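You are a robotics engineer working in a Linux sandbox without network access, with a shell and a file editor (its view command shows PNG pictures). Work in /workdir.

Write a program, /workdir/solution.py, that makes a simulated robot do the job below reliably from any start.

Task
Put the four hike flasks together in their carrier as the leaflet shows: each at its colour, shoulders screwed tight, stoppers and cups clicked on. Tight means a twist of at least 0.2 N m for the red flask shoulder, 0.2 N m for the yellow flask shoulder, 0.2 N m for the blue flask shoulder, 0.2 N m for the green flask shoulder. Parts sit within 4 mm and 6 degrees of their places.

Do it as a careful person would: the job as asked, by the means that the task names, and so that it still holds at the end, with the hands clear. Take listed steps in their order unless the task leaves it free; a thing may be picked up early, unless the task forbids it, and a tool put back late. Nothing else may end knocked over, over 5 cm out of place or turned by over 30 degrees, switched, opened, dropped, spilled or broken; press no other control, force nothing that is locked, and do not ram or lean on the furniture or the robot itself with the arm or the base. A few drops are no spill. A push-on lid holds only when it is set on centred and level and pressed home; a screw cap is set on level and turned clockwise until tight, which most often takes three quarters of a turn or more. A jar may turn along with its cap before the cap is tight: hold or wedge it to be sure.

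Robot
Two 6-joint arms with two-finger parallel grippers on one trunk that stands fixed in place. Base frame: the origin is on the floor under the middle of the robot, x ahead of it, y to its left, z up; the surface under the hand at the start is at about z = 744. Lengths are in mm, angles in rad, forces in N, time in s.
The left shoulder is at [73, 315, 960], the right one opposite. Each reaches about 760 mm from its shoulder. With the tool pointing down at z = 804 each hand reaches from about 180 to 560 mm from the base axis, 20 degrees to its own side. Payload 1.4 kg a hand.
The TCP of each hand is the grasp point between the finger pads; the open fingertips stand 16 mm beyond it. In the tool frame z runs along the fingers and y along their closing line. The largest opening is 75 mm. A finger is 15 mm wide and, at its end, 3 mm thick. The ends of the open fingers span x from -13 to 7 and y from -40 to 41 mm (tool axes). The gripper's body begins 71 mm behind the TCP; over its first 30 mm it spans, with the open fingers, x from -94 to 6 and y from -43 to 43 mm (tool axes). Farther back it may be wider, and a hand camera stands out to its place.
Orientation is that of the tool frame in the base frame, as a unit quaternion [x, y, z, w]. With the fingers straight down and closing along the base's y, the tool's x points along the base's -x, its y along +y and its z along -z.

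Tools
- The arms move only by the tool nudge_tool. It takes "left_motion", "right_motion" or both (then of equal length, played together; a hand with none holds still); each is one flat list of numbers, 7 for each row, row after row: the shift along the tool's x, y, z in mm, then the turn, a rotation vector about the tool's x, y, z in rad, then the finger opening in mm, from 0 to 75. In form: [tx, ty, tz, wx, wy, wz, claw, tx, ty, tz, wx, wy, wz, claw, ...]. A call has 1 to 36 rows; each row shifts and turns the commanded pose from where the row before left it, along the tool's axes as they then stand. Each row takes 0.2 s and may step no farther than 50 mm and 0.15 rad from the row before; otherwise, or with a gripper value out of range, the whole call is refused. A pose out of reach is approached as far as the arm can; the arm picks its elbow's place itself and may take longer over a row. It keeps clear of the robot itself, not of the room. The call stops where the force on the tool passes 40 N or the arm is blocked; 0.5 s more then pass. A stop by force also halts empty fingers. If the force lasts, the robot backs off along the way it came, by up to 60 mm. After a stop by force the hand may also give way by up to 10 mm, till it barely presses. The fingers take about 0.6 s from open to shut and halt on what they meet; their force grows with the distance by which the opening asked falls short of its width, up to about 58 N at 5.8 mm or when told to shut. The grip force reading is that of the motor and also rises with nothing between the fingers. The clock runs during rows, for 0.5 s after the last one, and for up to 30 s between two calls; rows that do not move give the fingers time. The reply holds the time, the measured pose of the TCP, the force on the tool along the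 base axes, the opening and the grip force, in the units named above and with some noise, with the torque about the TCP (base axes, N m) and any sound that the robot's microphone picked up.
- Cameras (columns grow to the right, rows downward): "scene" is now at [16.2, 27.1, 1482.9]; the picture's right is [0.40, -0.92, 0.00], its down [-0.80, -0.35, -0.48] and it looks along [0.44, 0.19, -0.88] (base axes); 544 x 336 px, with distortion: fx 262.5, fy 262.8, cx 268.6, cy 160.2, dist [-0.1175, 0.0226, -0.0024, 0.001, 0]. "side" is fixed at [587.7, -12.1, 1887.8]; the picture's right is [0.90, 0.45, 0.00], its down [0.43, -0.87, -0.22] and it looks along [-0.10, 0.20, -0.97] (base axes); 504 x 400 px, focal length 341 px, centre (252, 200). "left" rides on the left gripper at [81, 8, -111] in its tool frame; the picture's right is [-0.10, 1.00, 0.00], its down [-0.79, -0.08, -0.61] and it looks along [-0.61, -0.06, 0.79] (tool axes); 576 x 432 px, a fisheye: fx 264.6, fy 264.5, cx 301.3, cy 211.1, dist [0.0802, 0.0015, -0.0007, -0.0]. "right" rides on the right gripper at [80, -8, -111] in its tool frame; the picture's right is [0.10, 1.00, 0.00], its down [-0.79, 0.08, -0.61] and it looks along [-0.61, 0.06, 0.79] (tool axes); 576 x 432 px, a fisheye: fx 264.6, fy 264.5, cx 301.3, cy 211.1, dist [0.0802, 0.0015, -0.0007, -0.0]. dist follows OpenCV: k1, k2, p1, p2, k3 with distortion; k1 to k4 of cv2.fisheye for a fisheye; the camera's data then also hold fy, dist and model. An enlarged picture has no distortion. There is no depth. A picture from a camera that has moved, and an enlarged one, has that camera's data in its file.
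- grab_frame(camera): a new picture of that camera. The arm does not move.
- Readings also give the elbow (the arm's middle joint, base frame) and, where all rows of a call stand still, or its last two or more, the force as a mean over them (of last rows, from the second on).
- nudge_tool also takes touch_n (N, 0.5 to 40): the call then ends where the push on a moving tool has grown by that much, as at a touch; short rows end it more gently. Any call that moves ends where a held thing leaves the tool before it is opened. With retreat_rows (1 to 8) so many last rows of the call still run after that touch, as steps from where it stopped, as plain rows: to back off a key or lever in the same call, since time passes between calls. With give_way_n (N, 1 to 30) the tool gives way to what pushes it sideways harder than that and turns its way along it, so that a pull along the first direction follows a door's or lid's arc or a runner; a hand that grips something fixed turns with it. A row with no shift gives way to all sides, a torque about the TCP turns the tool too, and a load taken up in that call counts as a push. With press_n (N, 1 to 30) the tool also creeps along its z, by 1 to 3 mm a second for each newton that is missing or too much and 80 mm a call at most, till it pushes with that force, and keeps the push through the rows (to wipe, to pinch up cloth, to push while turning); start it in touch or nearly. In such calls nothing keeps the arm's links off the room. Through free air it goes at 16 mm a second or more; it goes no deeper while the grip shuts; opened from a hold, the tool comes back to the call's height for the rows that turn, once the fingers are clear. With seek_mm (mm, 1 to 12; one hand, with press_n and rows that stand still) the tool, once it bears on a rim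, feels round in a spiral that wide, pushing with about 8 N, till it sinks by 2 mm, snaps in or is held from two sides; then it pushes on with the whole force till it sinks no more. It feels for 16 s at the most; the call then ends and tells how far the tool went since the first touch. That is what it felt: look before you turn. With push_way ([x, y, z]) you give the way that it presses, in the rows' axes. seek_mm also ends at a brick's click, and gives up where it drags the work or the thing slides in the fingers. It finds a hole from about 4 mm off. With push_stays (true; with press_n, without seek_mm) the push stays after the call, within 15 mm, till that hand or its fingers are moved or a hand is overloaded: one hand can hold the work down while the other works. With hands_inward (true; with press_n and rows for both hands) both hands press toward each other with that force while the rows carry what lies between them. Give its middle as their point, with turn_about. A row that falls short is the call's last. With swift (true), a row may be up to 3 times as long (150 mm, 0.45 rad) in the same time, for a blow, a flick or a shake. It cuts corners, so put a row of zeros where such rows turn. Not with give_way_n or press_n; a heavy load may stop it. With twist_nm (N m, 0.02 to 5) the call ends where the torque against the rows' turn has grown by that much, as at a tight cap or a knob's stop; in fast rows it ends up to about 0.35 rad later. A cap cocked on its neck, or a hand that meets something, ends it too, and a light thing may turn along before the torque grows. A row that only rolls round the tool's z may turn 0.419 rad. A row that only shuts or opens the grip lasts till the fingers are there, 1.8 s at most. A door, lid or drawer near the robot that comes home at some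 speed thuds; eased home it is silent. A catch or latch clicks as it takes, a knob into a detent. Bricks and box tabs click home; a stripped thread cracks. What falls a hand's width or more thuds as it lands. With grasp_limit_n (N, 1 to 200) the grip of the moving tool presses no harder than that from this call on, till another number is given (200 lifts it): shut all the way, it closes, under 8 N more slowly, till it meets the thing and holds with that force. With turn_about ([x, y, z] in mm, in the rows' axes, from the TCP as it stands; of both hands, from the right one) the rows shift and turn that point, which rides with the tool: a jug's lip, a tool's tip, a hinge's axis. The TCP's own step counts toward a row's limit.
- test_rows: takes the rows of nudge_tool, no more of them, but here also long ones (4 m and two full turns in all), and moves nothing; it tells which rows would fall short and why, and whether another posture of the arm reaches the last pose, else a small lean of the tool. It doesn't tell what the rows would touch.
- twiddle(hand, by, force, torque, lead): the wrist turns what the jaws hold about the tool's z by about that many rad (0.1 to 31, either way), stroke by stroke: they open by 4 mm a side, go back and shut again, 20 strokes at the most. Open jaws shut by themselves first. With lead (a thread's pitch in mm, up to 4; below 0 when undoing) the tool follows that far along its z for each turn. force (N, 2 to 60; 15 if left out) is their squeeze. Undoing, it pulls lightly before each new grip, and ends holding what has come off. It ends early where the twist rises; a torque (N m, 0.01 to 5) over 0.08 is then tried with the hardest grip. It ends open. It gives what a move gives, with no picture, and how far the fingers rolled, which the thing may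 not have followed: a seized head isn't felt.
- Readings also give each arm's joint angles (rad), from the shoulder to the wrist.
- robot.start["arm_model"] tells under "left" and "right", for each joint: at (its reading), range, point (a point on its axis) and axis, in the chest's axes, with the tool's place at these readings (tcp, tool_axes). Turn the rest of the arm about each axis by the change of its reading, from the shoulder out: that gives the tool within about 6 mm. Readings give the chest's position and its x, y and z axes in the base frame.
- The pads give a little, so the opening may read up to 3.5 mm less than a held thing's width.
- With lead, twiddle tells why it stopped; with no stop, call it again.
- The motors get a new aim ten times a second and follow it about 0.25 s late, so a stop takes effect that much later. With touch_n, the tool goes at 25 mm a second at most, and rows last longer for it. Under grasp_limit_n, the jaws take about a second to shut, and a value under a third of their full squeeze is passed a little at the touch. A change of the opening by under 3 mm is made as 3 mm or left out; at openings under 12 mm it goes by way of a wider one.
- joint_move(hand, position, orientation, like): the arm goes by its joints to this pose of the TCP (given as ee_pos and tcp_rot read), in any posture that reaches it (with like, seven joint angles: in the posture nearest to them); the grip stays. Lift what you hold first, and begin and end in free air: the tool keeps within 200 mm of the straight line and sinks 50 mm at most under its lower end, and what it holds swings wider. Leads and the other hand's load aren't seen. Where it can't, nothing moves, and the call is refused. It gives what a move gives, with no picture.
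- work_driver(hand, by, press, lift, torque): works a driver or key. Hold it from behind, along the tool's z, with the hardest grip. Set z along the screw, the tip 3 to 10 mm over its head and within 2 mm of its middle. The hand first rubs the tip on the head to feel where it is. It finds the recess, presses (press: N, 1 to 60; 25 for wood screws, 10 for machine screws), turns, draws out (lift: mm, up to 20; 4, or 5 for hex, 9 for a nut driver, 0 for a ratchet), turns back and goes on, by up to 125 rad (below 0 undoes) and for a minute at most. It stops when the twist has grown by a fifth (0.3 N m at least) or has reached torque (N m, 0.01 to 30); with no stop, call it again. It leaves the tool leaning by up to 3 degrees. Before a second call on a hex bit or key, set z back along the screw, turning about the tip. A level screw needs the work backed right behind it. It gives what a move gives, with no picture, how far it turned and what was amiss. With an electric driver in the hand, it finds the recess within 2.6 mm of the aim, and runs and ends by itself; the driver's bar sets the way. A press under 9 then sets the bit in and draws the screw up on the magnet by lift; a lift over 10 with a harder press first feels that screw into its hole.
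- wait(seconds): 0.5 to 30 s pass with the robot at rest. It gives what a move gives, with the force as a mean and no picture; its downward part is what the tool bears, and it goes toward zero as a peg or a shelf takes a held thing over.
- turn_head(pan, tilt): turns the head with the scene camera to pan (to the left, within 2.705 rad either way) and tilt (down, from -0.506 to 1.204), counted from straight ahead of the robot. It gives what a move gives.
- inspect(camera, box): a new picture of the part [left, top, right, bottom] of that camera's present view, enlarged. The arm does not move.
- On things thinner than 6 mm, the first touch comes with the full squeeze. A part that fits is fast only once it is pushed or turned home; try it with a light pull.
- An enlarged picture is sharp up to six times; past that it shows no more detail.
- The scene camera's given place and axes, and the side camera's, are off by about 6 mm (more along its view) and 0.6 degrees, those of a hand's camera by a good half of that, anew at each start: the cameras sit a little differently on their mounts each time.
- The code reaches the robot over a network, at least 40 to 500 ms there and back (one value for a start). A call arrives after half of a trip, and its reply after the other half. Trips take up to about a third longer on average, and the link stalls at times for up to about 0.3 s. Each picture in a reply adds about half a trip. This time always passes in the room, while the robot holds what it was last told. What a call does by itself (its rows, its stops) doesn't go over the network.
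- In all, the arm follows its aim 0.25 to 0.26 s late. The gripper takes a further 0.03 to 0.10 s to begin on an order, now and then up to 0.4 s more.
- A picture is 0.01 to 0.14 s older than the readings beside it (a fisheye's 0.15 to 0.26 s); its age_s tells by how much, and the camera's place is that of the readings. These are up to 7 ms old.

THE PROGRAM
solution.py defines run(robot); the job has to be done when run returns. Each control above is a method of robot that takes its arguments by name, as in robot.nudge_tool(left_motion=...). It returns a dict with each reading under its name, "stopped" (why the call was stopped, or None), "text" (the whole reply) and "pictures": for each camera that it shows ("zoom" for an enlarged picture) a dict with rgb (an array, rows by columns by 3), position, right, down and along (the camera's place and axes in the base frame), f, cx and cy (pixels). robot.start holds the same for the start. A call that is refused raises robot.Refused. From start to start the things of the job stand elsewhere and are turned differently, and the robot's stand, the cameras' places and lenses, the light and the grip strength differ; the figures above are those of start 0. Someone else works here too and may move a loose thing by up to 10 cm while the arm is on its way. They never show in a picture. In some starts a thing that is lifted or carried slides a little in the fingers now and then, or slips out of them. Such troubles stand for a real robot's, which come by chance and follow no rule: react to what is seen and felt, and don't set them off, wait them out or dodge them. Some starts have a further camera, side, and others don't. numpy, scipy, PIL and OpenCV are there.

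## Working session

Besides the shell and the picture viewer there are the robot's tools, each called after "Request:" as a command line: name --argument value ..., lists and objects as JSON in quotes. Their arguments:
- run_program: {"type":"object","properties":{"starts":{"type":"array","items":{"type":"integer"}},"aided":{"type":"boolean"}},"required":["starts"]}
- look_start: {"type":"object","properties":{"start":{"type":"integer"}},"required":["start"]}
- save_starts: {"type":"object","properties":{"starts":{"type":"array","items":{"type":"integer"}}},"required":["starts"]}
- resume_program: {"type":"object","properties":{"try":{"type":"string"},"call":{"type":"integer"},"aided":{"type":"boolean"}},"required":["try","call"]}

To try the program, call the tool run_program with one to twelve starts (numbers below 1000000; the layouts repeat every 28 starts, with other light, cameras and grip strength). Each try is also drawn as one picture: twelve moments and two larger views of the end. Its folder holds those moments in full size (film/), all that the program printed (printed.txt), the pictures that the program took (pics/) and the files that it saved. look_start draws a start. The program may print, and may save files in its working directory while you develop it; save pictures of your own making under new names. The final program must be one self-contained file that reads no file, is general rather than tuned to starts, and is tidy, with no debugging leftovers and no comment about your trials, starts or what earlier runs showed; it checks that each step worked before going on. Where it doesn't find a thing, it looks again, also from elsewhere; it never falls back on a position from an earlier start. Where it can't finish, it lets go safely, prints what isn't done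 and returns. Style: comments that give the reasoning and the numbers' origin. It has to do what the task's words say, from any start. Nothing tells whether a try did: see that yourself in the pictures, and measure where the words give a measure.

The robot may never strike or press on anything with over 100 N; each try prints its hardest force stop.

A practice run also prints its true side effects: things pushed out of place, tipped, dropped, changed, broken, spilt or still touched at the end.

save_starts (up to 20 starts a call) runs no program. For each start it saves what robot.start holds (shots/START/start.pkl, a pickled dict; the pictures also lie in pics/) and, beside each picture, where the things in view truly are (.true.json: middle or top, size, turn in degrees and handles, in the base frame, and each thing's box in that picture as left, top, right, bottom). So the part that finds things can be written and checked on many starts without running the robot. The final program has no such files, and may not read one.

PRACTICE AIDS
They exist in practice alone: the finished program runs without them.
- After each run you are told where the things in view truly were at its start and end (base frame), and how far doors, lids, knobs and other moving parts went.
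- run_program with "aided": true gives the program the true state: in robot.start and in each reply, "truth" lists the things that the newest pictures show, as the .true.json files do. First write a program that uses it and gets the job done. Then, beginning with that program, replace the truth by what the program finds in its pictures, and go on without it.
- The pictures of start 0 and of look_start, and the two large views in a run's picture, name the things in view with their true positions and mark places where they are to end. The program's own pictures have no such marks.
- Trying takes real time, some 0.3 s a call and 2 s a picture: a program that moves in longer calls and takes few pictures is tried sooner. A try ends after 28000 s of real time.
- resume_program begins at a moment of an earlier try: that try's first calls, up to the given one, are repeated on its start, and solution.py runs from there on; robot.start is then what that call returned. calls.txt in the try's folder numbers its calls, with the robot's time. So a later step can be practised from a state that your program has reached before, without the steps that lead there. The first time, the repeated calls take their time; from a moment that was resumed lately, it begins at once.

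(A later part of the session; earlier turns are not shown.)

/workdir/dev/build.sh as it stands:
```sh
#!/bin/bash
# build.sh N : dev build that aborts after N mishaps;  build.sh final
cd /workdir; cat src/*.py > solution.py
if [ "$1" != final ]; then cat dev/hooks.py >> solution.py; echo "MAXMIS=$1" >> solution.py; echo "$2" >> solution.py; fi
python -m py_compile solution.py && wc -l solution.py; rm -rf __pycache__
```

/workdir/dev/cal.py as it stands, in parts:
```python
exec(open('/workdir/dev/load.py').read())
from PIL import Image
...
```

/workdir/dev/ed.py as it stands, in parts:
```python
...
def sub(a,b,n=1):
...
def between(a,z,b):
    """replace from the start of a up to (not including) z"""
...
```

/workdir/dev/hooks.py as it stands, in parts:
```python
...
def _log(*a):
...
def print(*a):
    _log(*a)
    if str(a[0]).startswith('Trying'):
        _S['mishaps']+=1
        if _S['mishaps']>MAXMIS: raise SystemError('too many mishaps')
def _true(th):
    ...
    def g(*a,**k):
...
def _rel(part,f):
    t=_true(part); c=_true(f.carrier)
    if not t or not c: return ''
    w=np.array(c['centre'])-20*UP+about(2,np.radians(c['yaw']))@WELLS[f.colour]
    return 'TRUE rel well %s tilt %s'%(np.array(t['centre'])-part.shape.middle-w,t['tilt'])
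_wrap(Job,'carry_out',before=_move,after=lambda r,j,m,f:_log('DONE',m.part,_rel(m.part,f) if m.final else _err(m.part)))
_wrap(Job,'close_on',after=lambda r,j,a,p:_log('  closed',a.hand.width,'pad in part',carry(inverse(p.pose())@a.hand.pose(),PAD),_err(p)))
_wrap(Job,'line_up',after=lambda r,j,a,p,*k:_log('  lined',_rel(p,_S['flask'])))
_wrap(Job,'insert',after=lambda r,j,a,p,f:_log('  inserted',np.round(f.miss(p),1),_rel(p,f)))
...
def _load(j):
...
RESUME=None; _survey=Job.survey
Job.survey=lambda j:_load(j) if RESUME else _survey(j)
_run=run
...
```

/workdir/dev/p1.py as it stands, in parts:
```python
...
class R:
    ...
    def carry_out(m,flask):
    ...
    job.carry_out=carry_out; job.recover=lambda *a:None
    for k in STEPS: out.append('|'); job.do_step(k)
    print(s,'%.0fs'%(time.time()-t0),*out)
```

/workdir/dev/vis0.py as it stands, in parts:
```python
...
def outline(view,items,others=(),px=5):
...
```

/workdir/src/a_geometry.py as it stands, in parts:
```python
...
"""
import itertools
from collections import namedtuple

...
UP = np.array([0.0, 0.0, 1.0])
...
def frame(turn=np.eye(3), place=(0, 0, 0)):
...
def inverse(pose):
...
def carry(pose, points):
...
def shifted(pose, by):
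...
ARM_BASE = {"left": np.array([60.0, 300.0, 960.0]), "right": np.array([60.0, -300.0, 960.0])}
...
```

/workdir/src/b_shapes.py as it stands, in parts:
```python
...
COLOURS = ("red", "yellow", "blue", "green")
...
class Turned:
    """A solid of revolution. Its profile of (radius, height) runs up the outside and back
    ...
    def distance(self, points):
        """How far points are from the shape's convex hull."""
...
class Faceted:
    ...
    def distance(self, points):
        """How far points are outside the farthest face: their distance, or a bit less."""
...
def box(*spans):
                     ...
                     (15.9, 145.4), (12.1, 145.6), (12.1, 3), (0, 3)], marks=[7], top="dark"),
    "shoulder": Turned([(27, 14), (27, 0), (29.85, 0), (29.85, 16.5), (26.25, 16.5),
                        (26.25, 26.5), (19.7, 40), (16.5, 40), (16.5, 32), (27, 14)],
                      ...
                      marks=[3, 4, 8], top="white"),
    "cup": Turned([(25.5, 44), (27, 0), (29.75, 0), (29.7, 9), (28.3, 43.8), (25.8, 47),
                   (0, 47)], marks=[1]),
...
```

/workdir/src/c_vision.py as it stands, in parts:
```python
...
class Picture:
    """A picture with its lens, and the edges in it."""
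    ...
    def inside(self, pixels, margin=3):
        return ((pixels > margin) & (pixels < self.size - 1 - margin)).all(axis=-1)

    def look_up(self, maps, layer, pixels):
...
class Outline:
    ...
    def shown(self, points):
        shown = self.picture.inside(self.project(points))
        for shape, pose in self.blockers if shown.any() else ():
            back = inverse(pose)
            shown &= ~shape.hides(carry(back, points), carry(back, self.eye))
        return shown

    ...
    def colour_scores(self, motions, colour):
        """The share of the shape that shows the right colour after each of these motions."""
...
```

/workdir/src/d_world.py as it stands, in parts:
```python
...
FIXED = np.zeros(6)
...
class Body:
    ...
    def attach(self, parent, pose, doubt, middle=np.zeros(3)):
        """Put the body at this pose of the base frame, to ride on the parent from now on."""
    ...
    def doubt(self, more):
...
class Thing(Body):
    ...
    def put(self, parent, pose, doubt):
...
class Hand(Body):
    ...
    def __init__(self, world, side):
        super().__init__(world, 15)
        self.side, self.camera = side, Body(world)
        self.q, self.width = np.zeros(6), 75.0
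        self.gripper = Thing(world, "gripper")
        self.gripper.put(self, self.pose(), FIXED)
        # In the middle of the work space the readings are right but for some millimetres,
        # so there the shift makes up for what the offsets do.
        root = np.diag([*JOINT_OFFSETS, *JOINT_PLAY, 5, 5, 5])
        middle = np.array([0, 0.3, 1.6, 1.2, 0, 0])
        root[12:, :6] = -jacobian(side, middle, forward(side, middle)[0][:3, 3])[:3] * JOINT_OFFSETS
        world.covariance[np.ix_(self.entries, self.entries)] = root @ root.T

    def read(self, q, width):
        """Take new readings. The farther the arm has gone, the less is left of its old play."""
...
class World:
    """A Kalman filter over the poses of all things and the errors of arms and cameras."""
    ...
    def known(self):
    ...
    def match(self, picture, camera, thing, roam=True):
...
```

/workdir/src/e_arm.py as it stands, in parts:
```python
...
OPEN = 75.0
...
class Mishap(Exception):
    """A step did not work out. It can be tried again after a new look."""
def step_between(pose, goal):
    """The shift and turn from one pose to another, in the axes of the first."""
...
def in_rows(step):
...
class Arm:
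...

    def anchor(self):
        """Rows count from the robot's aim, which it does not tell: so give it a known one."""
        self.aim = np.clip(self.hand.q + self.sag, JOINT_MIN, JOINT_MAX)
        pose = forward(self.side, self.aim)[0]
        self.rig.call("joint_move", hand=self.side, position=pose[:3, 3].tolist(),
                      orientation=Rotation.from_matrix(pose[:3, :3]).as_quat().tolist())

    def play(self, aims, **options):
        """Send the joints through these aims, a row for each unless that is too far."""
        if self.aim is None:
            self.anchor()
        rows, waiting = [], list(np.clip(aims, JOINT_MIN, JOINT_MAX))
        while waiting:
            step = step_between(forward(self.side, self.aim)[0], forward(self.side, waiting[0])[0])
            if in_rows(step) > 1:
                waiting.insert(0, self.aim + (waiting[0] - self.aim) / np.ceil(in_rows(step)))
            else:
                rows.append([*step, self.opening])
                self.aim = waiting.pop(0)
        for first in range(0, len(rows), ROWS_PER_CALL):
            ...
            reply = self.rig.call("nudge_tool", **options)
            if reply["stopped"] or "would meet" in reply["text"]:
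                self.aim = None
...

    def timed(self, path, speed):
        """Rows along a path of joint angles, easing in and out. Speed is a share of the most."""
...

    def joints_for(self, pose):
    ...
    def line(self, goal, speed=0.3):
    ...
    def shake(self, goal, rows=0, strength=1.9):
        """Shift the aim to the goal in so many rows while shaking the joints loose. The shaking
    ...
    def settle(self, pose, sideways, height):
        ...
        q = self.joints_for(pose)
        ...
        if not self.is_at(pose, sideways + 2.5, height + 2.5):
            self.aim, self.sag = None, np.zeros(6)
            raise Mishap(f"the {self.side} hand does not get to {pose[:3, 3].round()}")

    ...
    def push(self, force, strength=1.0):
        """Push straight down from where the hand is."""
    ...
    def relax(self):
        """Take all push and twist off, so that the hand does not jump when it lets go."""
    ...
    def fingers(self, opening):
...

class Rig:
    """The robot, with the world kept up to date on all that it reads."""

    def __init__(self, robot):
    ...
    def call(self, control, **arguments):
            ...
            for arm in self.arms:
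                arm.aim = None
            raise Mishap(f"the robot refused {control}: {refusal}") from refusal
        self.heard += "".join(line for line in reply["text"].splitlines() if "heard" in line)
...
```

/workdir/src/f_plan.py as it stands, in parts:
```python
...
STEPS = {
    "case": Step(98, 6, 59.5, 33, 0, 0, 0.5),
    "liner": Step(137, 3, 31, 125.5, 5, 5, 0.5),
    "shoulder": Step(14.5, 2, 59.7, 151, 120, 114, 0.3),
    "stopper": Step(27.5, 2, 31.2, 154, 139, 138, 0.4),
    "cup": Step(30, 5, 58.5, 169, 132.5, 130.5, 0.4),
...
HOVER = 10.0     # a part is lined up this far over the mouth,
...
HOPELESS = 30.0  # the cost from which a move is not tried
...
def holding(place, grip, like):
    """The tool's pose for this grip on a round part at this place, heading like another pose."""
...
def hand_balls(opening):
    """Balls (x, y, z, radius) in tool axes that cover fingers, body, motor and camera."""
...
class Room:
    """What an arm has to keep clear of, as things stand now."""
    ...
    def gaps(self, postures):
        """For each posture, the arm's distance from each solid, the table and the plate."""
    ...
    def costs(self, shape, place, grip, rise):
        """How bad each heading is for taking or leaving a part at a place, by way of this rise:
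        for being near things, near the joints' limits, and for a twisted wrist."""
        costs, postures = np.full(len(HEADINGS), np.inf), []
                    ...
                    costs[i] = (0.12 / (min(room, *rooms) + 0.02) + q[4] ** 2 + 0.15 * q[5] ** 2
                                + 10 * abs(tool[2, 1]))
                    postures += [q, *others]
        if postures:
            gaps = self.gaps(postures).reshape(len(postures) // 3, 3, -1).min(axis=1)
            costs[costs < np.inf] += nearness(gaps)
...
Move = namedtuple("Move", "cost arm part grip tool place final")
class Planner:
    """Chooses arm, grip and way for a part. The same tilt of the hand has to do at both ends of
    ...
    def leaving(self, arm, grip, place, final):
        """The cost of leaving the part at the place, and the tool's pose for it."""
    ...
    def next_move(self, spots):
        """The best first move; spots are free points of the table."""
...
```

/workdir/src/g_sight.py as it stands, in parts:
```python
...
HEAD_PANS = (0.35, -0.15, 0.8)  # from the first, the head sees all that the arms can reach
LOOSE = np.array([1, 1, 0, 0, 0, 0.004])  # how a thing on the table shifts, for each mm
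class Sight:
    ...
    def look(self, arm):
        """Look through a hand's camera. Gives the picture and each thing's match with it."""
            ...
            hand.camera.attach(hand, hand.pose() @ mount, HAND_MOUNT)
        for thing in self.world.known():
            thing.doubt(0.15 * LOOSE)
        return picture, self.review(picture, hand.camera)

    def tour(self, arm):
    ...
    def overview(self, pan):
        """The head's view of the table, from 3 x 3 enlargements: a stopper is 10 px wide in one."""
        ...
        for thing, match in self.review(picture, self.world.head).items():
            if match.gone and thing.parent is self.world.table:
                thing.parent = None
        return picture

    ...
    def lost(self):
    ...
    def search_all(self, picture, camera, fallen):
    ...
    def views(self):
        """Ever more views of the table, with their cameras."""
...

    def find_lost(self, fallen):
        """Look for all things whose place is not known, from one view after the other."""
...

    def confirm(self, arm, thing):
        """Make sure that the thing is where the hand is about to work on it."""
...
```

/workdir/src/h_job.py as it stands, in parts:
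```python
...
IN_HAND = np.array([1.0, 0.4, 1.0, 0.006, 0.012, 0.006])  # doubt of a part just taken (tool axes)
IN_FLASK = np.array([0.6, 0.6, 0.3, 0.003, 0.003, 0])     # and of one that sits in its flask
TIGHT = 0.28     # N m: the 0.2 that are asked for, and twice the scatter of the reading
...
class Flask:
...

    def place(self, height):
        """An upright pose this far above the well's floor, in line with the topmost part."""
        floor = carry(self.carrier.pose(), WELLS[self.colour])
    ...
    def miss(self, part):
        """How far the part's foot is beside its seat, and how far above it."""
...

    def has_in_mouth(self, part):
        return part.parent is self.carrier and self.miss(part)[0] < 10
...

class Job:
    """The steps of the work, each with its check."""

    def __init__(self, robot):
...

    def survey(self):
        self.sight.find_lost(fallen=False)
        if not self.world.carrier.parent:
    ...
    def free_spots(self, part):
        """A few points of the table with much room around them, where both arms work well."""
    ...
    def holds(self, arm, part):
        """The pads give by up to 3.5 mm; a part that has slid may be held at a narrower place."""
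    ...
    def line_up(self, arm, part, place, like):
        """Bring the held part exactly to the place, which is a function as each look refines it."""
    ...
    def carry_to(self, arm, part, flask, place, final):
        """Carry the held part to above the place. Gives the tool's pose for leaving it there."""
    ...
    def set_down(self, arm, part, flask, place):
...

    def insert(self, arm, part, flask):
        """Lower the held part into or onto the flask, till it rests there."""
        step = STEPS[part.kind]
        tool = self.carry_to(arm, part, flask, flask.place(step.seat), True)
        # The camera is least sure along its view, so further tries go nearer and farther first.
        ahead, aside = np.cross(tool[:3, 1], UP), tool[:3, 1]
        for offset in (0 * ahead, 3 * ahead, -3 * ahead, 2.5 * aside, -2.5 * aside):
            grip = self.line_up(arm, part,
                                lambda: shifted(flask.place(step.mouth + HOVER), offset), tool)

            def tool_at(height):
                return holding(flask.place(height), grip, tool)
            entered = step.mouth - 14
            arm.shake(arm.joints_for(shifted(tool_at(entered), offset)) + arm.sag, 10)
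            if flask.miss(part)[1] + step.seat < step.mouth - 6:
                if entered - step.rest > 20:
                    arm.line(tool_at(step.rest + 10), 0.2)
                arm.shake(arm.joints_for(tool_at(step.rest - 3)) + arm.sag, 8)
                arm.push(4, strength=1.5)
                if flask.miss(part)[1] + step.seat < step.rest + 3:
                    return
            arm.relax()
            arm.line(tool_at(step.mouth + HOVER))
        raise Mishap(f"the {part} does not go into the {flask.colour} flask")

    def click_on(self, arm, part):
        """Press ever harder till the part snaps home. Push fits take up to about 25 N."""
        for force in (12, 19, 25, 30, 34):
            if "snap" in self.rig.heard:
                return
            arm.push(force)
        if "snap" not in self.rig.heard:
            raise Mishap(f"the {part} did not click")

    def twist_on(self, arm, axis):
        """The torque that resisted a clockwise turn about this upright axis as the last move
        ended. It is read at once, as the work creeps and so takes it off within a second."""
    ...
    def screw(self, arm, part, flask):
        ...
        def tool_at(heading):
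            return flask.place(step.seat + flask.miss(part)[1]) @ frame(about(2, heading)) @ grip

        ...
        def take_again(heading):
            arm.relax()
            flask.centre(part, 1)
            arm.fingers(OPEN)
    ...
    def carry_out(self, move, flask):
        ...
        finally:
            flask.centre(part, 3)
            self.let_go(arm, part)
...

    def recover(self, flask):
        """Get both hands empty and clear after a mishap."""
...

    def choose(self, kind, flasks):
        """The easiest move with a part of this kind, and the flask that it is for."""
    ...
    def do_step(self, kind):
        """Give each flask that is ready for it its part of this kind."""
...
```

```bash
cd /workdir && (python dev/cal.py /tmp/c1.pkl runs/030_start{0,11,3} & python dev/cal.py /tmp/c2.pkl runs/030_start{5,7,9}; wait); python dev/cal2.py /tmp/c1.pkl /tmp/c2.pkl | awk '/^shoulder/{f=1} f||/cam/'; awk '/MOVE red shoulder/{f=1} f' runs/030_start7/log.txt | head -8 | cut -c1-150
cat > /tmp/g.py <<'E'
exec(open('/workdir/dev/load.py').read())
W=World(); TH=[W.carrier,W.leaflet]+W.parts
for s in pickle.load(open('runs/030_start7/snap.pkl','rb')):
    if 93<s['n']<104:
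        for side,(q,e,sh,w) in s['hands'].items():
            h=W.hands[side]; h.q=q; h.width=w; W.state[h.entries]=np.r_[e,np.zeros(6),sh]
        for th,(pose,par) in zip(TH,s['things']): th.put(W.table,pose,FIXED)
        h=W.hands['left']; B=hand_balls(75); d=W.parts[3].distance(carry(h.pose(),B[:,:3]))-B[:,3]; i=np.argsort(d)[:3]
        print(s['n'],h.q,Room(h,75).gaps([h.q])[0,[5,-1]],B[i],d[i], carry(inverse(h.pose()),carry(W.parts[3].pose(),125*UP)))
E
python /tmp/g.py; ls runs/030_start11/v*
```

```text
cam true-est [-0.3   0.   -1.46  0.35 -1.3   0.61] [2.13 2.06 1.81 2.11 1.76 2.11]
shoulder
  corner [27.  0.]   dr -0.33 dz  0.07 (182)                        dr -0.35 dz  0.46 (215)
  corner [29.85  0.  ]   dr -0.41 dz  0.07 (1204)  dr -0.18 dz -0.11 (617)  dr  0.01 dz -0.00 (3183)
  side 0-8   dr -0.29 (218)  dr -0.02 (213)  dr  0.09 (818)
  side 8-16   dr -0.12 (228)  dr  0.02 (207)  dr  0.01 (793)
  corner [29.85 16.5 ]   dr -0.37 dz -0.12 (666)  dr -0.15 dz  0.15 (394)  dr -0.10 dz  0.25 (1527)
  side 16-26   dr  0.56 (181)  dr -0.08 (186)  dr  0.09 (907)
  corner [26.25 26.5 ]   dr -0.01 dz -0.47 (569)  dr -0.03 dz -0.34 (275)  dr  0.12 dz -0.02 (1013)
  side 26-33   dr -0.01 (184)  dr  0.14 (154)  dr  0.24 (734)
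  side 33-40   dr  0.19 (192)  dr  0.40 (113)  dr  0.34 (666)
  corner [19.7 40. ]   dr -1.29 dz -0.41 (625)  dr  0.36 dz -0.70 (213)  dr  0.91 dz -0.76 (2803)
  corner [16.5 40. ]   dr -0.04 dz  0.60 (1682)  dr  0.12 dz  0.25 (600)  dr  0.43 dz  0.18 (4937)
  corner [16.5 32. ]   dr  0.58 dz  1.19 (199)                                            
stopper
  corner [9.5 0. ]   dr -0.63 dz -0.04 (208)                        dr -0.12 dz -0.06 (100)
  side 0-4   dr  0.35 (62)                  dr  0.38 (35)
  corner [11.7  4. ]                                               dr -0.49 dz -0.09 (68)
  corner [11.8  7. ]   dr -1.09 dz  0.56 (280)  dr  0.51 dz  0.07 (120)  dr  0.28 dz -0.05 (236)
  corner [11.8 11. ]                                               dr  0.35 dz -0.09 (136)
  corner [15.8 14.7]   dr -0.06 dz -0.19 (539)  dr -0.09 dz -0.48 (222)  dr  0.03 dz -0.46 (427)
  side 15-22   dr  0.12 (123)  dr  0.33 (76)  dr  0.23 (96)
  side 22-29   dr  0.10 (182)  dr  0.20 (91)  dr  0.21 (89)
  corner [15.7 29.3]   dr -0.04 dz  0.14 (584)  dr  0.02 dz  0.34 (289)  dr  0.01 dz  0.26 (145)
  corner [15.2 30. ]   dr  0.38 dz -0.25 (1673)  dr  0.41 dz  0.01 (813)  dr  0.03 dz  0.24 (867)
cup
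  corner [29.75  0.  ]   dr -0.18 dz -0.09 (951)  dr -0.09 dz -0.38 (101)  dr -0.04 dz -0.08 (1429)
  side 0-9   dr -0.54 (208)                  dr -0.08 (358)
  side 9-21   dr -0.21 (292)  dr  0.20 (34)  dr  0.05 (481)
  side 21-32   dr -0.06 (298)  dr  0.01 (37)  dr -0.01 (365)
  side 32-44   dr -0.04 (317)                  dr -0.01 (340)
  corner [28.3 43.8]   dr -0.21 dz  0.38 (728)  dr  0.05 dz  0.01 (62)  dr -0.09 dz -0.08 (387)
  side 44-47   dr  0.22 (93)                  dr  0.00 (111)
  corner [25.8 47. ]   dr  0.19 dz  0.05 (571)  dr  0.10 dz  0.10 (100)  dr  0.02 dz  0.02 (1382)
93/228 MOVE red shoulder -> red left tilt 0.1 cost 22.3 real 328
96/235   look 8/8 red shoulder est[228. 448. 756.] err[1.7 1.7 1.3] tilt 0.0/0
98/242   settle x2 [1.2 0.8 1.2] [-2. -0. -3. -3. -2. -1.]
100/248   TRUE MOVE (7, 'green flask case') [337.0, 476.0, 797.0] -> [340.0, 479.0, 797.0] 0
100/248   settle x1 [0.8 0.7 0.2] [-1. -0. -2.  0.  0.  4.]
101/248   look 6/6 red shoulder est[227. 447. 756.] err[1.1 0.9 1.4] tilt 0.0/0
102/250   closed 58.2 pad in part [ 0.8 -0.7 13.9] red shoulder est[227. 447. 756.] err[1.4 0.5 1.5] tilt 0.1/0
106/258   look 11/11 red shoulder:0.82 red shoulder est[467. 337. 953.] err[2.  0.2 1.6] tilt 0.9/1
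96 [0.62 0.04 2.48 0.56 0.11 1.3 ] [10.03 10.74] [[-55.   46.5 -40.    9. ]
 [-65.8  49.5 -56.   12. ]
 [-81.   49.5 -56.   12. ]] [10.03 11.52 12.14] [-73.31  88.9  -35.53]
101 [0.62 0.26 2.55 0.29 0.11 1.3 ] [1.45 8.82] [[-81.   49.5 -56.   12. ]
 [-65.8  49.5 -56.   12. ]
 [-50.6  49.5 -56.   12. ]] [1.45 2.59 8.46] [-80.7   92.82 -93.92]
runs/030_start11/v0014.jpg
runs/030_start11/v0017.jpg
runs/030_start11/v0020.jpg
runs/030_start11/v0023.jpg
runs/030_start11/v0026.jpg
runs/030_start11/v0031.jpg
runs/030_start11/v0034.jpg
runs/030_start11/v0037.jpg
runs/030_start11/v0040.jpg
runs/030_start11/v0043.jpg
runs/030_start11/v0046.jpg
runs/030_start11/v0050.jpg
runs/030_start11/v0055.jpg
runs/030_start11/v0059.jpg
runs/030_start11/v0061.jpg
runs/030_start11/v0063.jpg
runs/030_start11/v0070.jpg
runs/030_start11/v0073.jpg
runs/030_start11/v0077.jpg
runs/030_start11/v0084.jpg
runs/030_start11/v0089.jpg
runs/030_start11/v0097.jpg
runs/030_start11/v0100.jpg
runs/030_start11/v0105.jpg
runs/030_start11/v0110.jpg
runs/030_start11/v0115.jpg
runs/030_start11/v0124.jpg
runs/030_start11/v0137.jpg
runs/030_start11/v0146.jpg
runs/030_start11/v0157.jpg
runs/030_start11/v0169.jpg
runs/030_start11/v0177.jpg
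runs/030_start11/v0187.jpg
runs/030_start11/v0195.jpg
runs/030_start11/v0202.jpg
runs/030_start11/v0205.jpg
runs/030_start11/v0209.jpg
runs/030_start11/v0214.jpg
runs/030_start11/v0217.jpg
runs/030_start11/v0219.jpg
runs/030_start11/v0227.jpg
runs/030_start11/v0230.jpg
runs/030_start11/v0235.jpg
runs/030_start11/v0241.jpg
runs/030_start11/v0244.jpg
runs/030_start11/v0246.jpg
runs/030_start11/v0256.jpg
```

```bash
cd /workdir && python dev/mont.py /tmp/m.jpg 2 1.4 runs/030_start11/v0115.jpg runs/030_start11/v0219.jpg runs/030_start11/v0227.jpg runs/030_start11/v0246.jpg
```

```text
(no output)
```

View /tmp/m.jpg

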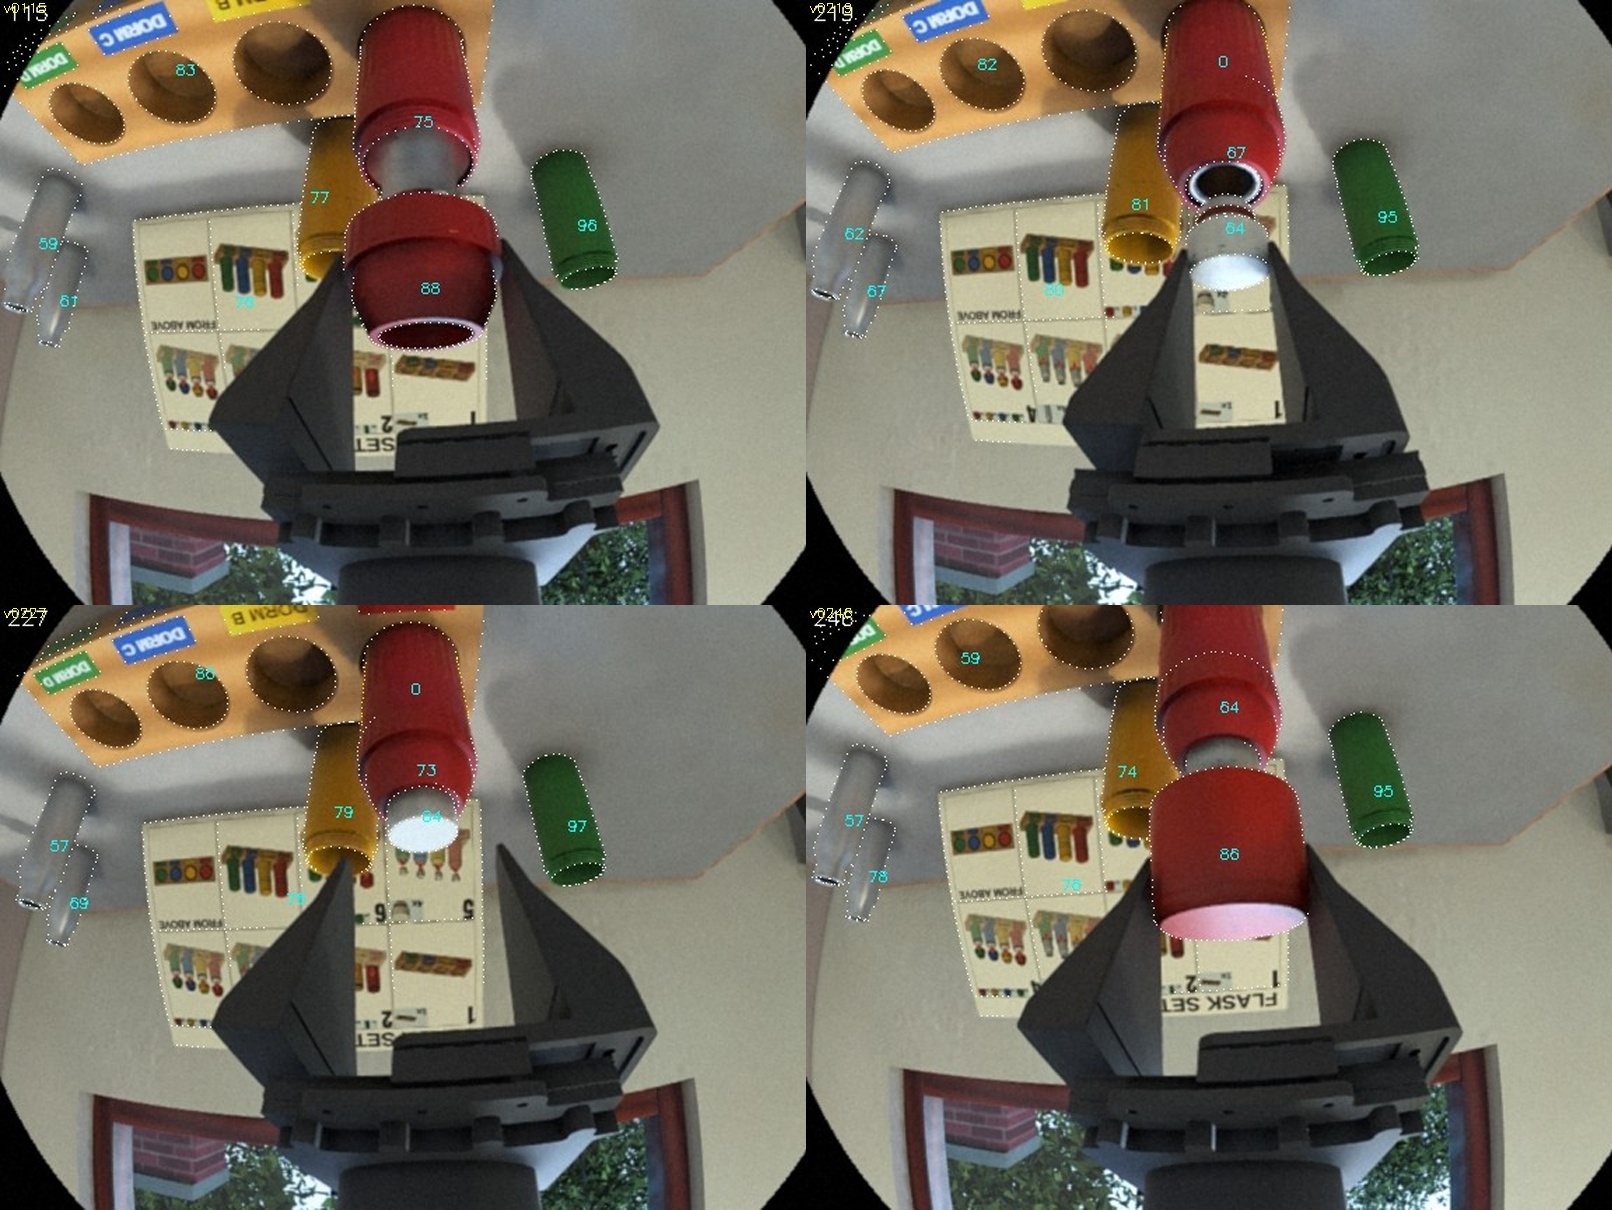

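```bash
cd /workdir && cat >> dev/load.py <<'E'
def replay(run,n):
    """world, picture and camera of the look at call n"""
    from PIL import Image
    W=World(); TH=[W.carrier,W.leaflet]+W.parts
    S=[s for s in pickle.load(open(run+'/snap.pkl','rb')) if s['side']]
    P=sorted([p for p in glob.glob(run+'/pics/*.png') if ('left' in p or 'right' in p) and not os.path.basename(p).startswith('000')],key=lambda p:(int(os.path.basename(p).split('_')[0]),p))
    s,p=next((s,p) for s,p in zip(S,P[-len(S):]) if s['n']==n)
    for side,(q,e,sh,w) in s['hands'].items():
        h=W.hands[side]; h.q=q; h.width=w; W.state[h.entries]=np.r_[e,np.zeros(6),sh]
    W.covariance*=1e-4; W.table.attach(None,frame(place=s['table']*UP),FIXED); h=W.hands[s['side']]
    for th,(pose,par) in zip(TH,s['things']):
        if par!='NoneType': th.put({'Hand':h,'Thing':W.carrier}.get(par,W.table),pose,np.r_[1,1,.3,.003,.003,.003])
    h.camera.attach(h,s['cam'],FIXED)
    return W,Picture(dict(s['data'],rgb=np.array(Image.open(p).convert('RGB')))),h.camera,s
E
cat > /tmp/g.py <<'E'
exec(open('/workdir/dev/load.py').read())
W,pic,cam,s=replay('runs/030_start11',219)
m=W.match(pic,cam,W.parts[0]); print(m.score,m.outline.share,m.outline.colour_scores(np.zeros((1,6)),'red'),W.parts[0].pose())
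for t in W.parts[4:8]:
    m=W.match(pic,cam,t); print(m.visible,m.score,m.outline.share)
for r in (0,3,5,7,9,11):
  for n in (20,31):
    try: W,pic,cam,s=replay('runs/030_start%d'%r,n)
    except StopIteration: continue
    v,u=np.mgrid[:432,:576]; R=np.hypot(u-pic.data['cx'],v-pic.data['cy'])/pic.f; g=pic.rgb.mean(2)
    print(round(pic.f),[int(np.percentile(g[(R>a)&(R<a+.01)],80)) for a in np.arange(1.1,1.32,.02)])
E
python /tmp/g.py
```

```text
0.0 0.24822695035460993 [1.] [[  1.     0.01   0.01 581.86]
 [ -0.01   1.     0.   301.21]
 [ -0.01  -0.     1.   749.79]
 [  0.     0.     0.     1.  ]]
True 0.6666666666666666 0.8780487804878049
False 0.0 0.0
False 0.0 0.1885245901639344
True 0.6153846153846154 0.9629629629629629
265 [147, 148, 145, 134, 133, 135, 140, 1, 1, 1, 1]
265 [159, 158, 158, 159, 161, 164, 163, 1, 1, 1, 1]
265 [178, 179, 181, 182, 176, 160, 170, 2, 1, 1, 1]
265 [161, 159, 162, 164, 164, 164, 165, 1, 0, 0, 0]
265 [157, 149, 146, 146, 144, 146, 145, 0, 0, 0, 0]
265 [149, 151, 154, 156, 158, 158, 159, 2, 1, 1, 1]
265 [204, 205, 205, 173, 201, 214, 216, 0, 1, 1, 1]
265 [156, 158, 162, 163, 165, 165, 168, 0, 0, 1, 0]
265 [173, 170, 172, 171, 172, 173, 187, 1, 1, 1, 1]
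265 [149, 150, 151, 152, 153, 149, 153, 0, 0, 0, 0]
265 [174, 177, 178, 192, 206, 210, 217, 1, 1, 1, 2]
```

```bash
cd /workdir && python - <<'E'
exec(open('dev/ed.py').read())
# shapes
between('''    "shoulder": Turned(''','''    "cup": Turned''','''    "shoulder": Turned([(26.8, 14), (26.8, 0), (29.9, 0), (29.85, 16.7), (26.3, 16.7),
                        (26.4, 26.5), (20.3, 39.6), (16.9, 40.1), (16.9, 33), (26.8, 14)],
                       marks=[1, 7]),
    "stopper": Turned([(0, 0), (9.5, 0), (11.7, 4), (12.1, 7), (12.1, 11), (11.7, 14.3),
                       (15.9, 14.3), (15.9, 29.5), (15.3, 30.2), (0, 30.2)],
                      marks=[3, 4, 8], top="white"),
''')
sub('''        return ((pixels > margin) & (pixels < self.size - 1 - margin)).all(axis=-1)
''','''        inside = ((pixels > margin) & (pixels < self.size - 1 - margin)).all(axis=-1)
        if self.data.get("model") == "fisheye":  # its corners are black, from 1.23 f outward
            out = np.linalg.norm(pixels - (self.data["cx"], self.data["cy"]), axis=-1)
            inside &= out < 1.23 * self.f - margin
        return inside
''')
sub('''            back = inverse(pose)
            shown &= ''','''            # Parts in a stack are equally wide, and must not hide each other's sides.
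            back = np.diag([1 + 0.6 / shape.width] * 2 + [1, 1]) @ inverse(pose)
            shown &= ''')
# arm
sub('''        self.q, self.width = np.zeros(6), 75.0
''','''        self.q, self.width = np.zeros(6), 75.0
        self.snags = []  # the poses at which the arm has got stuck
''')
sub('''    def anchor(self):''','''    def stuck(self, reason):
        self.aim, self.sag = None, np.zeros(6)
        self.hand.snags.append(self.hand.pose())
        return Mishap(f"the {self.side} arm {reason}")

    def anchor(self):''')
between('''            if reply["stopped"] or "would meet"''','''    def timed''','''            if reply["stopped"]:
                raise self.stuck(reply["stopped"])
            if "would meet" in reply["text"]:
                raise self.stuck("would meet the robot")

''')
sub('''            self.aim, self.sag = None, np.zeros(6)
            raise Mishap(f"the {self.side} hand does not get to {pose[:3, 3].round()}")''','''            raise self.stuck(f"does not get to {pose[:3, 3].round()}")''')
sub('''            arm.aim = None
            raise Mishap(f"the {arm.side} arm fell short of its goal")''','''            raise arm.stuck("fell short of its goal")''')
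sub('''

class Rig:''','''
    def back_out(self):
        """Open a little and draw straight up; by plain rows if the arm cannot be steered here."""
        self.opening = min(self.hand.width + 20, OPEN) if self.opening == 0 else self.opening
        try:
            self.fingers(self.opening)
            self.line(shifted(self.hand.pose(), 40 * UP))
        except Mishap:
            rows = [[*rise * self.hand.pose()[2, :3], 0, 0, 0, self.opening]
                    for rise in [0] * 4 + [8] * 5]
            self.aim = None
            self.rig.call("nudge_tool", **{self.side + "_motion": np.ravel(rows).tolist()})


class Rig:''')
sub('''                                + 10 * abs(tool[2, 1]))
''','''                                + 10 * abs(tool[2, 1]))
                    costs[i] += 3 * sum(in_rows(step_between(tool, snag)) < 2
                                        for snag in self.hand.snags)
''')
sub("for being near things, near the joints' limits, and for a twisted wrist.","for being near things, the joints' limits or a snag, and for a twisted wrist.")
# sight
sub('''        for thing in self.world.known():
            thing.doubt(0.15 * LOOSE)
''','''        for thing in self.world.known():
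            if thing.parent in (self.world.table, self.world.carrier):
                thing.doubt(0.15 * LOOSE)
''')
sub('''            if match.gone and thing.parent is self.world.table:
                thing.parent = None
''','''            moved = match.visible and not match.good if thing is self.world.carrier else match.gone
            if moved and thing.parent is self.world.table:
                thing.parent = None
''')
between('''    def find_lost(self, fallen):''','''    def confirm(''','''    def find_lost(self, fallen, seats=()):
        """Look for all things whose place is not known, from one view after the other: on the
        table, and in the flasks that they may have fallen into."""
        for picture, camera in self.views():
            for part, flask in seats:
                if not part.parent and not any(map(flask.has_in_mouth, self.world.parts)):
                    flask.centre(part, STEPS[part.kind].rest, 2)
                    match = self.world.match(picture, camera, part)
                    part.parent = part.parent if match.score > 0.6 else None
            self.search_all(picture, camera, fallen)
            if not self.lost():
                return

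    def confirm_carrier(self, arm):
        """Make sure that the carrier, or else a case in it, is seen where it should be."""
        carrier = self.world.carrier
        if not any(match.good for thing, match in self.look(arm)[1].items()
                   if carrier in (thing, thing.parent)):
            raise Mishap("the carrier is no longer where it was")

''')
# job
between('''    def has_in_mouth(self, part):''','''

class Job:''','''    def height_of(self, part):
        return STEPS[part.kind].seat + self.miss(part)[1]

    def holder(self):
        """What the next part rides on. A case has some play in its well, and takes all along."""
        return self.parts[0] if self.parts else self.carrier

    def has_in_mouth(self, part):
        return part.parent is self.holder() and part not in self.parts and self.miss(part)[0] < 10

    def centre(self, part, height, doubt):
        """The part is in the mouth, which centres it, at a height that is in doubt."""
        part.put(self.holder(), self.place(height), IN_FLASK + (0, 0, doubt, 0, 0, 0))
        self.holder().doubt(LOOSE if self.parts else FIXED)

    def add(self, part):
        part.put(self.holder(), shifted(part.pose(), -self.miss(part)[1] * UP), IN_FLASK)
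        self.parts.append(part)
''')
sub("IN_FLASK = np.array([0.6, 0.6, 0.3,","IN_FLASK = np.array([0.5, 0.5, 0.3,")
sub("flask.centre(part, 1)","flask.centre(part, flask.height_of(part), 1.5)")
sub("flask.centre(part, 3)","flask.centre(part, flask.height_of(part), 3)")
sub("flask.place(step.seat + flask.miss(part)[1]) @","flask.place(flask.height_of(part)) @")
between('''    def insert(self, arm, part, flask):''','''    def click_on''','''    def insert(self, arm, part, flask):
        """Lower the held part into or onto the flask, till it rests there."""
        step = STEPS[part.kind]
        tool = self.carry_to(arm, part, flask, flask.place(step.seat), True)
        self.sight.confirm_carrier(arm)

        def tool_at(height):
            return holding(flask.place(height), grip, tool)

        def sinks(offset):
            entered = step.mouth - 14
            arm.shake(arm.joints_for(shifted(tool_at(entered), offset)) + arm.sag, 10)
            if flask.height_of(part) < step.mouth - 6:
                if entered - step.rest > 20:
                    arm.line(tool_at(step.rest + 10), 0.2)
                arm.shake(arm.joints_for(tool_at(step.rest - 3)) + arm.sag, 8)
                arm.push(4, strength=1.5)
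            return flask.height_of(part) < step.rest + 3 or "snap" in self.rig.heard

        # The camera is least sure along its view, so further tries go nearer and farther first.
        ahead, aside = np.cross(tool[:3, 1], UP), tool[:3, 1]
        for offset in (0 * ahead, 3 * ahead, -3 * ahead, 2.5 * aside, -2.5 * aside):
            grip = self.line_up(arm, part,
                                lambda: shifted(flask.place(step.mouth + HOVER), offset), tool)
            rests = False
            try:
                rests = sinks(offset)
            finally:
                if not rests:  # whatever comes next, the only way out is straight up
                    arm.relax()
                    arm.line(tool_at(step.mouth + HOVER))
            if rests:
                return
        raise Mishap(f"the {part} does not go into the {flask.colour} flask")

''')
between('''    def recover(self, flask):''','''    def choose''','''    def recover(self):
        """Get both hands empty and clear after a mishap."""
        for arm in self.rig.arms:
            for part in self.world.parts:
                if part.parent is arm.hand and not self.holds(arm, part):
                    part.parent = None
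                    self.rig.call("wait", seconds=5)  # till it has stopped rolling
                elif part.parent is arm.hand:
                    planner = Planner([arm], part, self.flasks[0])
                    grip = holding(np.eye(4), inverse(part.pose()) @ arm.hand.pose(), np.eye(4))
                    self.set_down(arm, part, self.flasks[0], min(
                        [frame(place=spot) for spot in self.free_spots(part)],
                        key=lambda place: planner.leaving(arm, grip, place, False)[0]))
            if not arm.parked:
                arm.back_out()

    def attempt(self, action, tries):
        """Do something, and after a mishap clear the hands and do it anew. True once it is done."""
        for earlier in range(tries):
            try:
                if earlier:
                    self.recover()
                action(earlier)
                return True
            except Mishap as mishap:
                print(f"Mishap: {mishap}.")
        return False

''')
between('''    def choose(self, kind, flasks):''',None,'''    def choose(self, pairs):
        """The easiest move for these pairs of part and flask, and the flask that it is for."""
        begun = [(part, flask) for part, flask in pairs if flask.has_in_mouth(part)]
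        # Like parts go to the far wells first, so that the arm need not reach over neighbours.
        farthest = max((flask for _, flask in pairs),
                       key=lambda flask: np.linalg.norm(flask.place(0)[:3, 3] - ARM_BASE["left"]))
        pairs = begun or [(part, flask) for part, flask in pairs
                          if part.parent and (part.colour in COLOURS or flask is farthest)]
        best = Move(np.inf, *[None] * 6), None
        for detours, good_enough in ((False, 9), (True, 12)):
            for part, flask in pairs:
                move = Planner(self.rig.arms, part, flask).next_move(
                    self.free_spots(part) if detours else [])
                best = min(best, (move, flask), key=lambda choice: choice[0].cost)
                if detours and best[0].cost < good_enough:
                    break
            if best[0].cost < good_enough:
                break
        if best[0].cost > HOPELESS:
            raise Mishap("none of the parts that are due can be found and reached")
        return best

    def fit_one(self, kind, earlier):
        """Give one more of the flasks that are ready for it its part of this kind."""
        done = [part for flask in self.flasks for part in flask.parts]
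        pairs = [(part, flask) for part in self.world.parts for flask in self.flasks
                 if part.kind == kind == flask.due() and part not in done
                 and part.colour in (flask.colour, "grey")]
        if earlier:
            self.sight.find_lost(True, pairs)
        for _ in range(6):
            move, flask = self.choose(pairs)
            self.carry_out(move, flask)
            if move.final:
                return
        raise Mishap(f"setting down does not make any {kind} easier to take")

    def stand_clear(self, _):
        """Park the arms, and see that no flask has lost its top."""
        picture = self.sight.overview(HEAD_PANS[0])
        for flask in self.flasks:
            if flask.parts and self.world.match(picture, self.world.head, flask.parts[-1]).gone:
                flask.parts.pop()

    def do(self):
        if self.attempt(self.survey, 3):
            for kind, _ in box(STEPS, self.flasks):
                if not self.attempt(functools.partial(self.fit_one, kind), 7):
                    self.attempt(lambda _: self.recover(), 2)
                    break
        self.attempt(self.stand_clear, 3)


def run(robot):
    job = Job(robot)
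    job.do()
    for flask in job.flasks:
        missing = list(STEPS)[len(flask.parts):]
        print(f"The {flask.colour} flask", "still lacks: " + ", ".join(missing) + "."
              if missing else "is done.")
''')
sub("import itertools\n","import functools\nimport itertools\n")
sub("    def survey(self):\n","    def survey(self, _):\n")
sub('''    def place(self, height):
        """An upright''','''    def due(self):
        """The kind of part that comes next."""
        return [*STEPS, None][len(self.parts)]

    def place(self, height):
        """An upright''')
s=open('dev/hooks.py').read()
s=s.replace("startswith('Trying')","startswith('Mishap')").replace("Job.survey=lambda j:_load(j) if RESUME else _survey(j)","Job.survey=lambda j,e:_load(j) if RESUME else _survey(j,e)")
s=s.replace("    return 'TRUE rel well","    if f.parts: w[:2]=_true(f.parts[0])['centre'][:2]\n    return 'TRUE rel well")
s=s.replace("_log('  lined',_rel","_log('  lined',p.kind,_rel")
open('dev/hooks.py','w').write(s)
s=open('dev/p1.py').read()
s=s.replace("    for k in STEPS: out.append('|'); job.do_step(k)","    for k in STEPS:\n        out.append('|')\n        for _ in range(4): job.fit_one(k,0)")
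open('dev/p1.py','w').write(s)
E
python dev/p1.py 12; dev/build.sh 4
```

```text
12 28s | l0.5:1 l0.6:1 l0.7:3 *l1.1:7 r0.6:2 | r0.8:3 r0.9:5 *r1.0:7 l0.7:2 *r0.7:6 l0.7:2 | l0.5:6 l0.5:8 l0.6:9 l0.7:11 | r0.6:3 l0.6:2 l0.5:2 l0.5:2 | l0.6:3 l0.6:3 r0.7:3 l0.6:3
1930 solution.py
```

```bash
cd /workdir && ls . src dev runs | head -150 && wc -l src/*.py && cat dev/build.sh
```

```text
.:
dev
pics
runs
shots
solution.py
src
start0

dev:
a1.py
a2.py
a3.py
a4.py
a5.py
a6.py
build.sh
cal.pkl
cal.py
cal2.py
e1.py
e10.py
e2.py
e3.py
e4.py
e5.py
e6.py
e7.py
e8.py
e9.py
ed.py
exp2.py
exp_base.py
hooks.py
kin.py
kin0.py
l1.pkl
l10.pkl
l11.pkl
l12.pkl
l13.pkl
l2.pkl
l4.pkl
l5.pkl
l6.pkl
l7.pkl
l8.pkl
l9.pkl
load.py
mont.py
p1.py
par.sh
show.sh
t1.py
t2.py
t3.py
t4.py
t5.py
vis0.py
w1.pkl
w10.pkl
w11.pkl
w12.pkl
w13.pkl
w2.pkl
w4.pkl
w5.pkl
w6.pkl
w7.pkl
w8.pkl
w9.pkl
x1.py
yaw.py

runs:
002_start0
003_start0
004_start0
004_start3
004_start7
005_start0
006_start0
007_start0
008_start0
009_start0
010_start0
011_start0
012_start0
013_start0
014_start0
015_start0
016_start0
017_start0
018_start1
018_start10
018_start11
018_start12
018_start13
018_start2
018_start4
018_start5
018_start6
018_start7
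018_start8
018_start9
019_start1
019_start2
019_start4
020_start1
020_start4
021_start1
022_start7
023_start7
024_start1
024_start13
024_start2
024_start4
024_start7
024_start8
025_start10
025_start12
025_start5
025_start7
026_start10
026_start3
026_start5
026_start6
026_start7
026_start9
027_start7
028_start10
028_start3
028_start5
028_start7
029_start10
030_start0
030_start11
030_start3
030_start5
030_start7
030_start9

src:
a_geometry.py
b_shapes.py
c_vision.py
d_world.py
e_arm.py
f_plan.py
g_sight.py
  142 src/a_geometry.py
  196 src/b_shapes.py
  196 src/c_vision.py
  325 src/d_world.py
  198 src/e_arm.py
  242 src/f_plan.py
  160 src/g_sight.py
  377 src/h_job.py
 1836 total
#!/bin/bash
# build.sh N : dev build that aborts after N mishaps;  build.sh final
cd /workdir; cat src/*.py > solution.py
if [ "$1" != final ]; then cat dev/hooks.py >> solution.py; echo "MAXMIS=$1" >> solution.py; echo "$2" >> solution.py; fi
python -m py_compile solution.py && wc -l solution.py; rm -rf __pycache__
```

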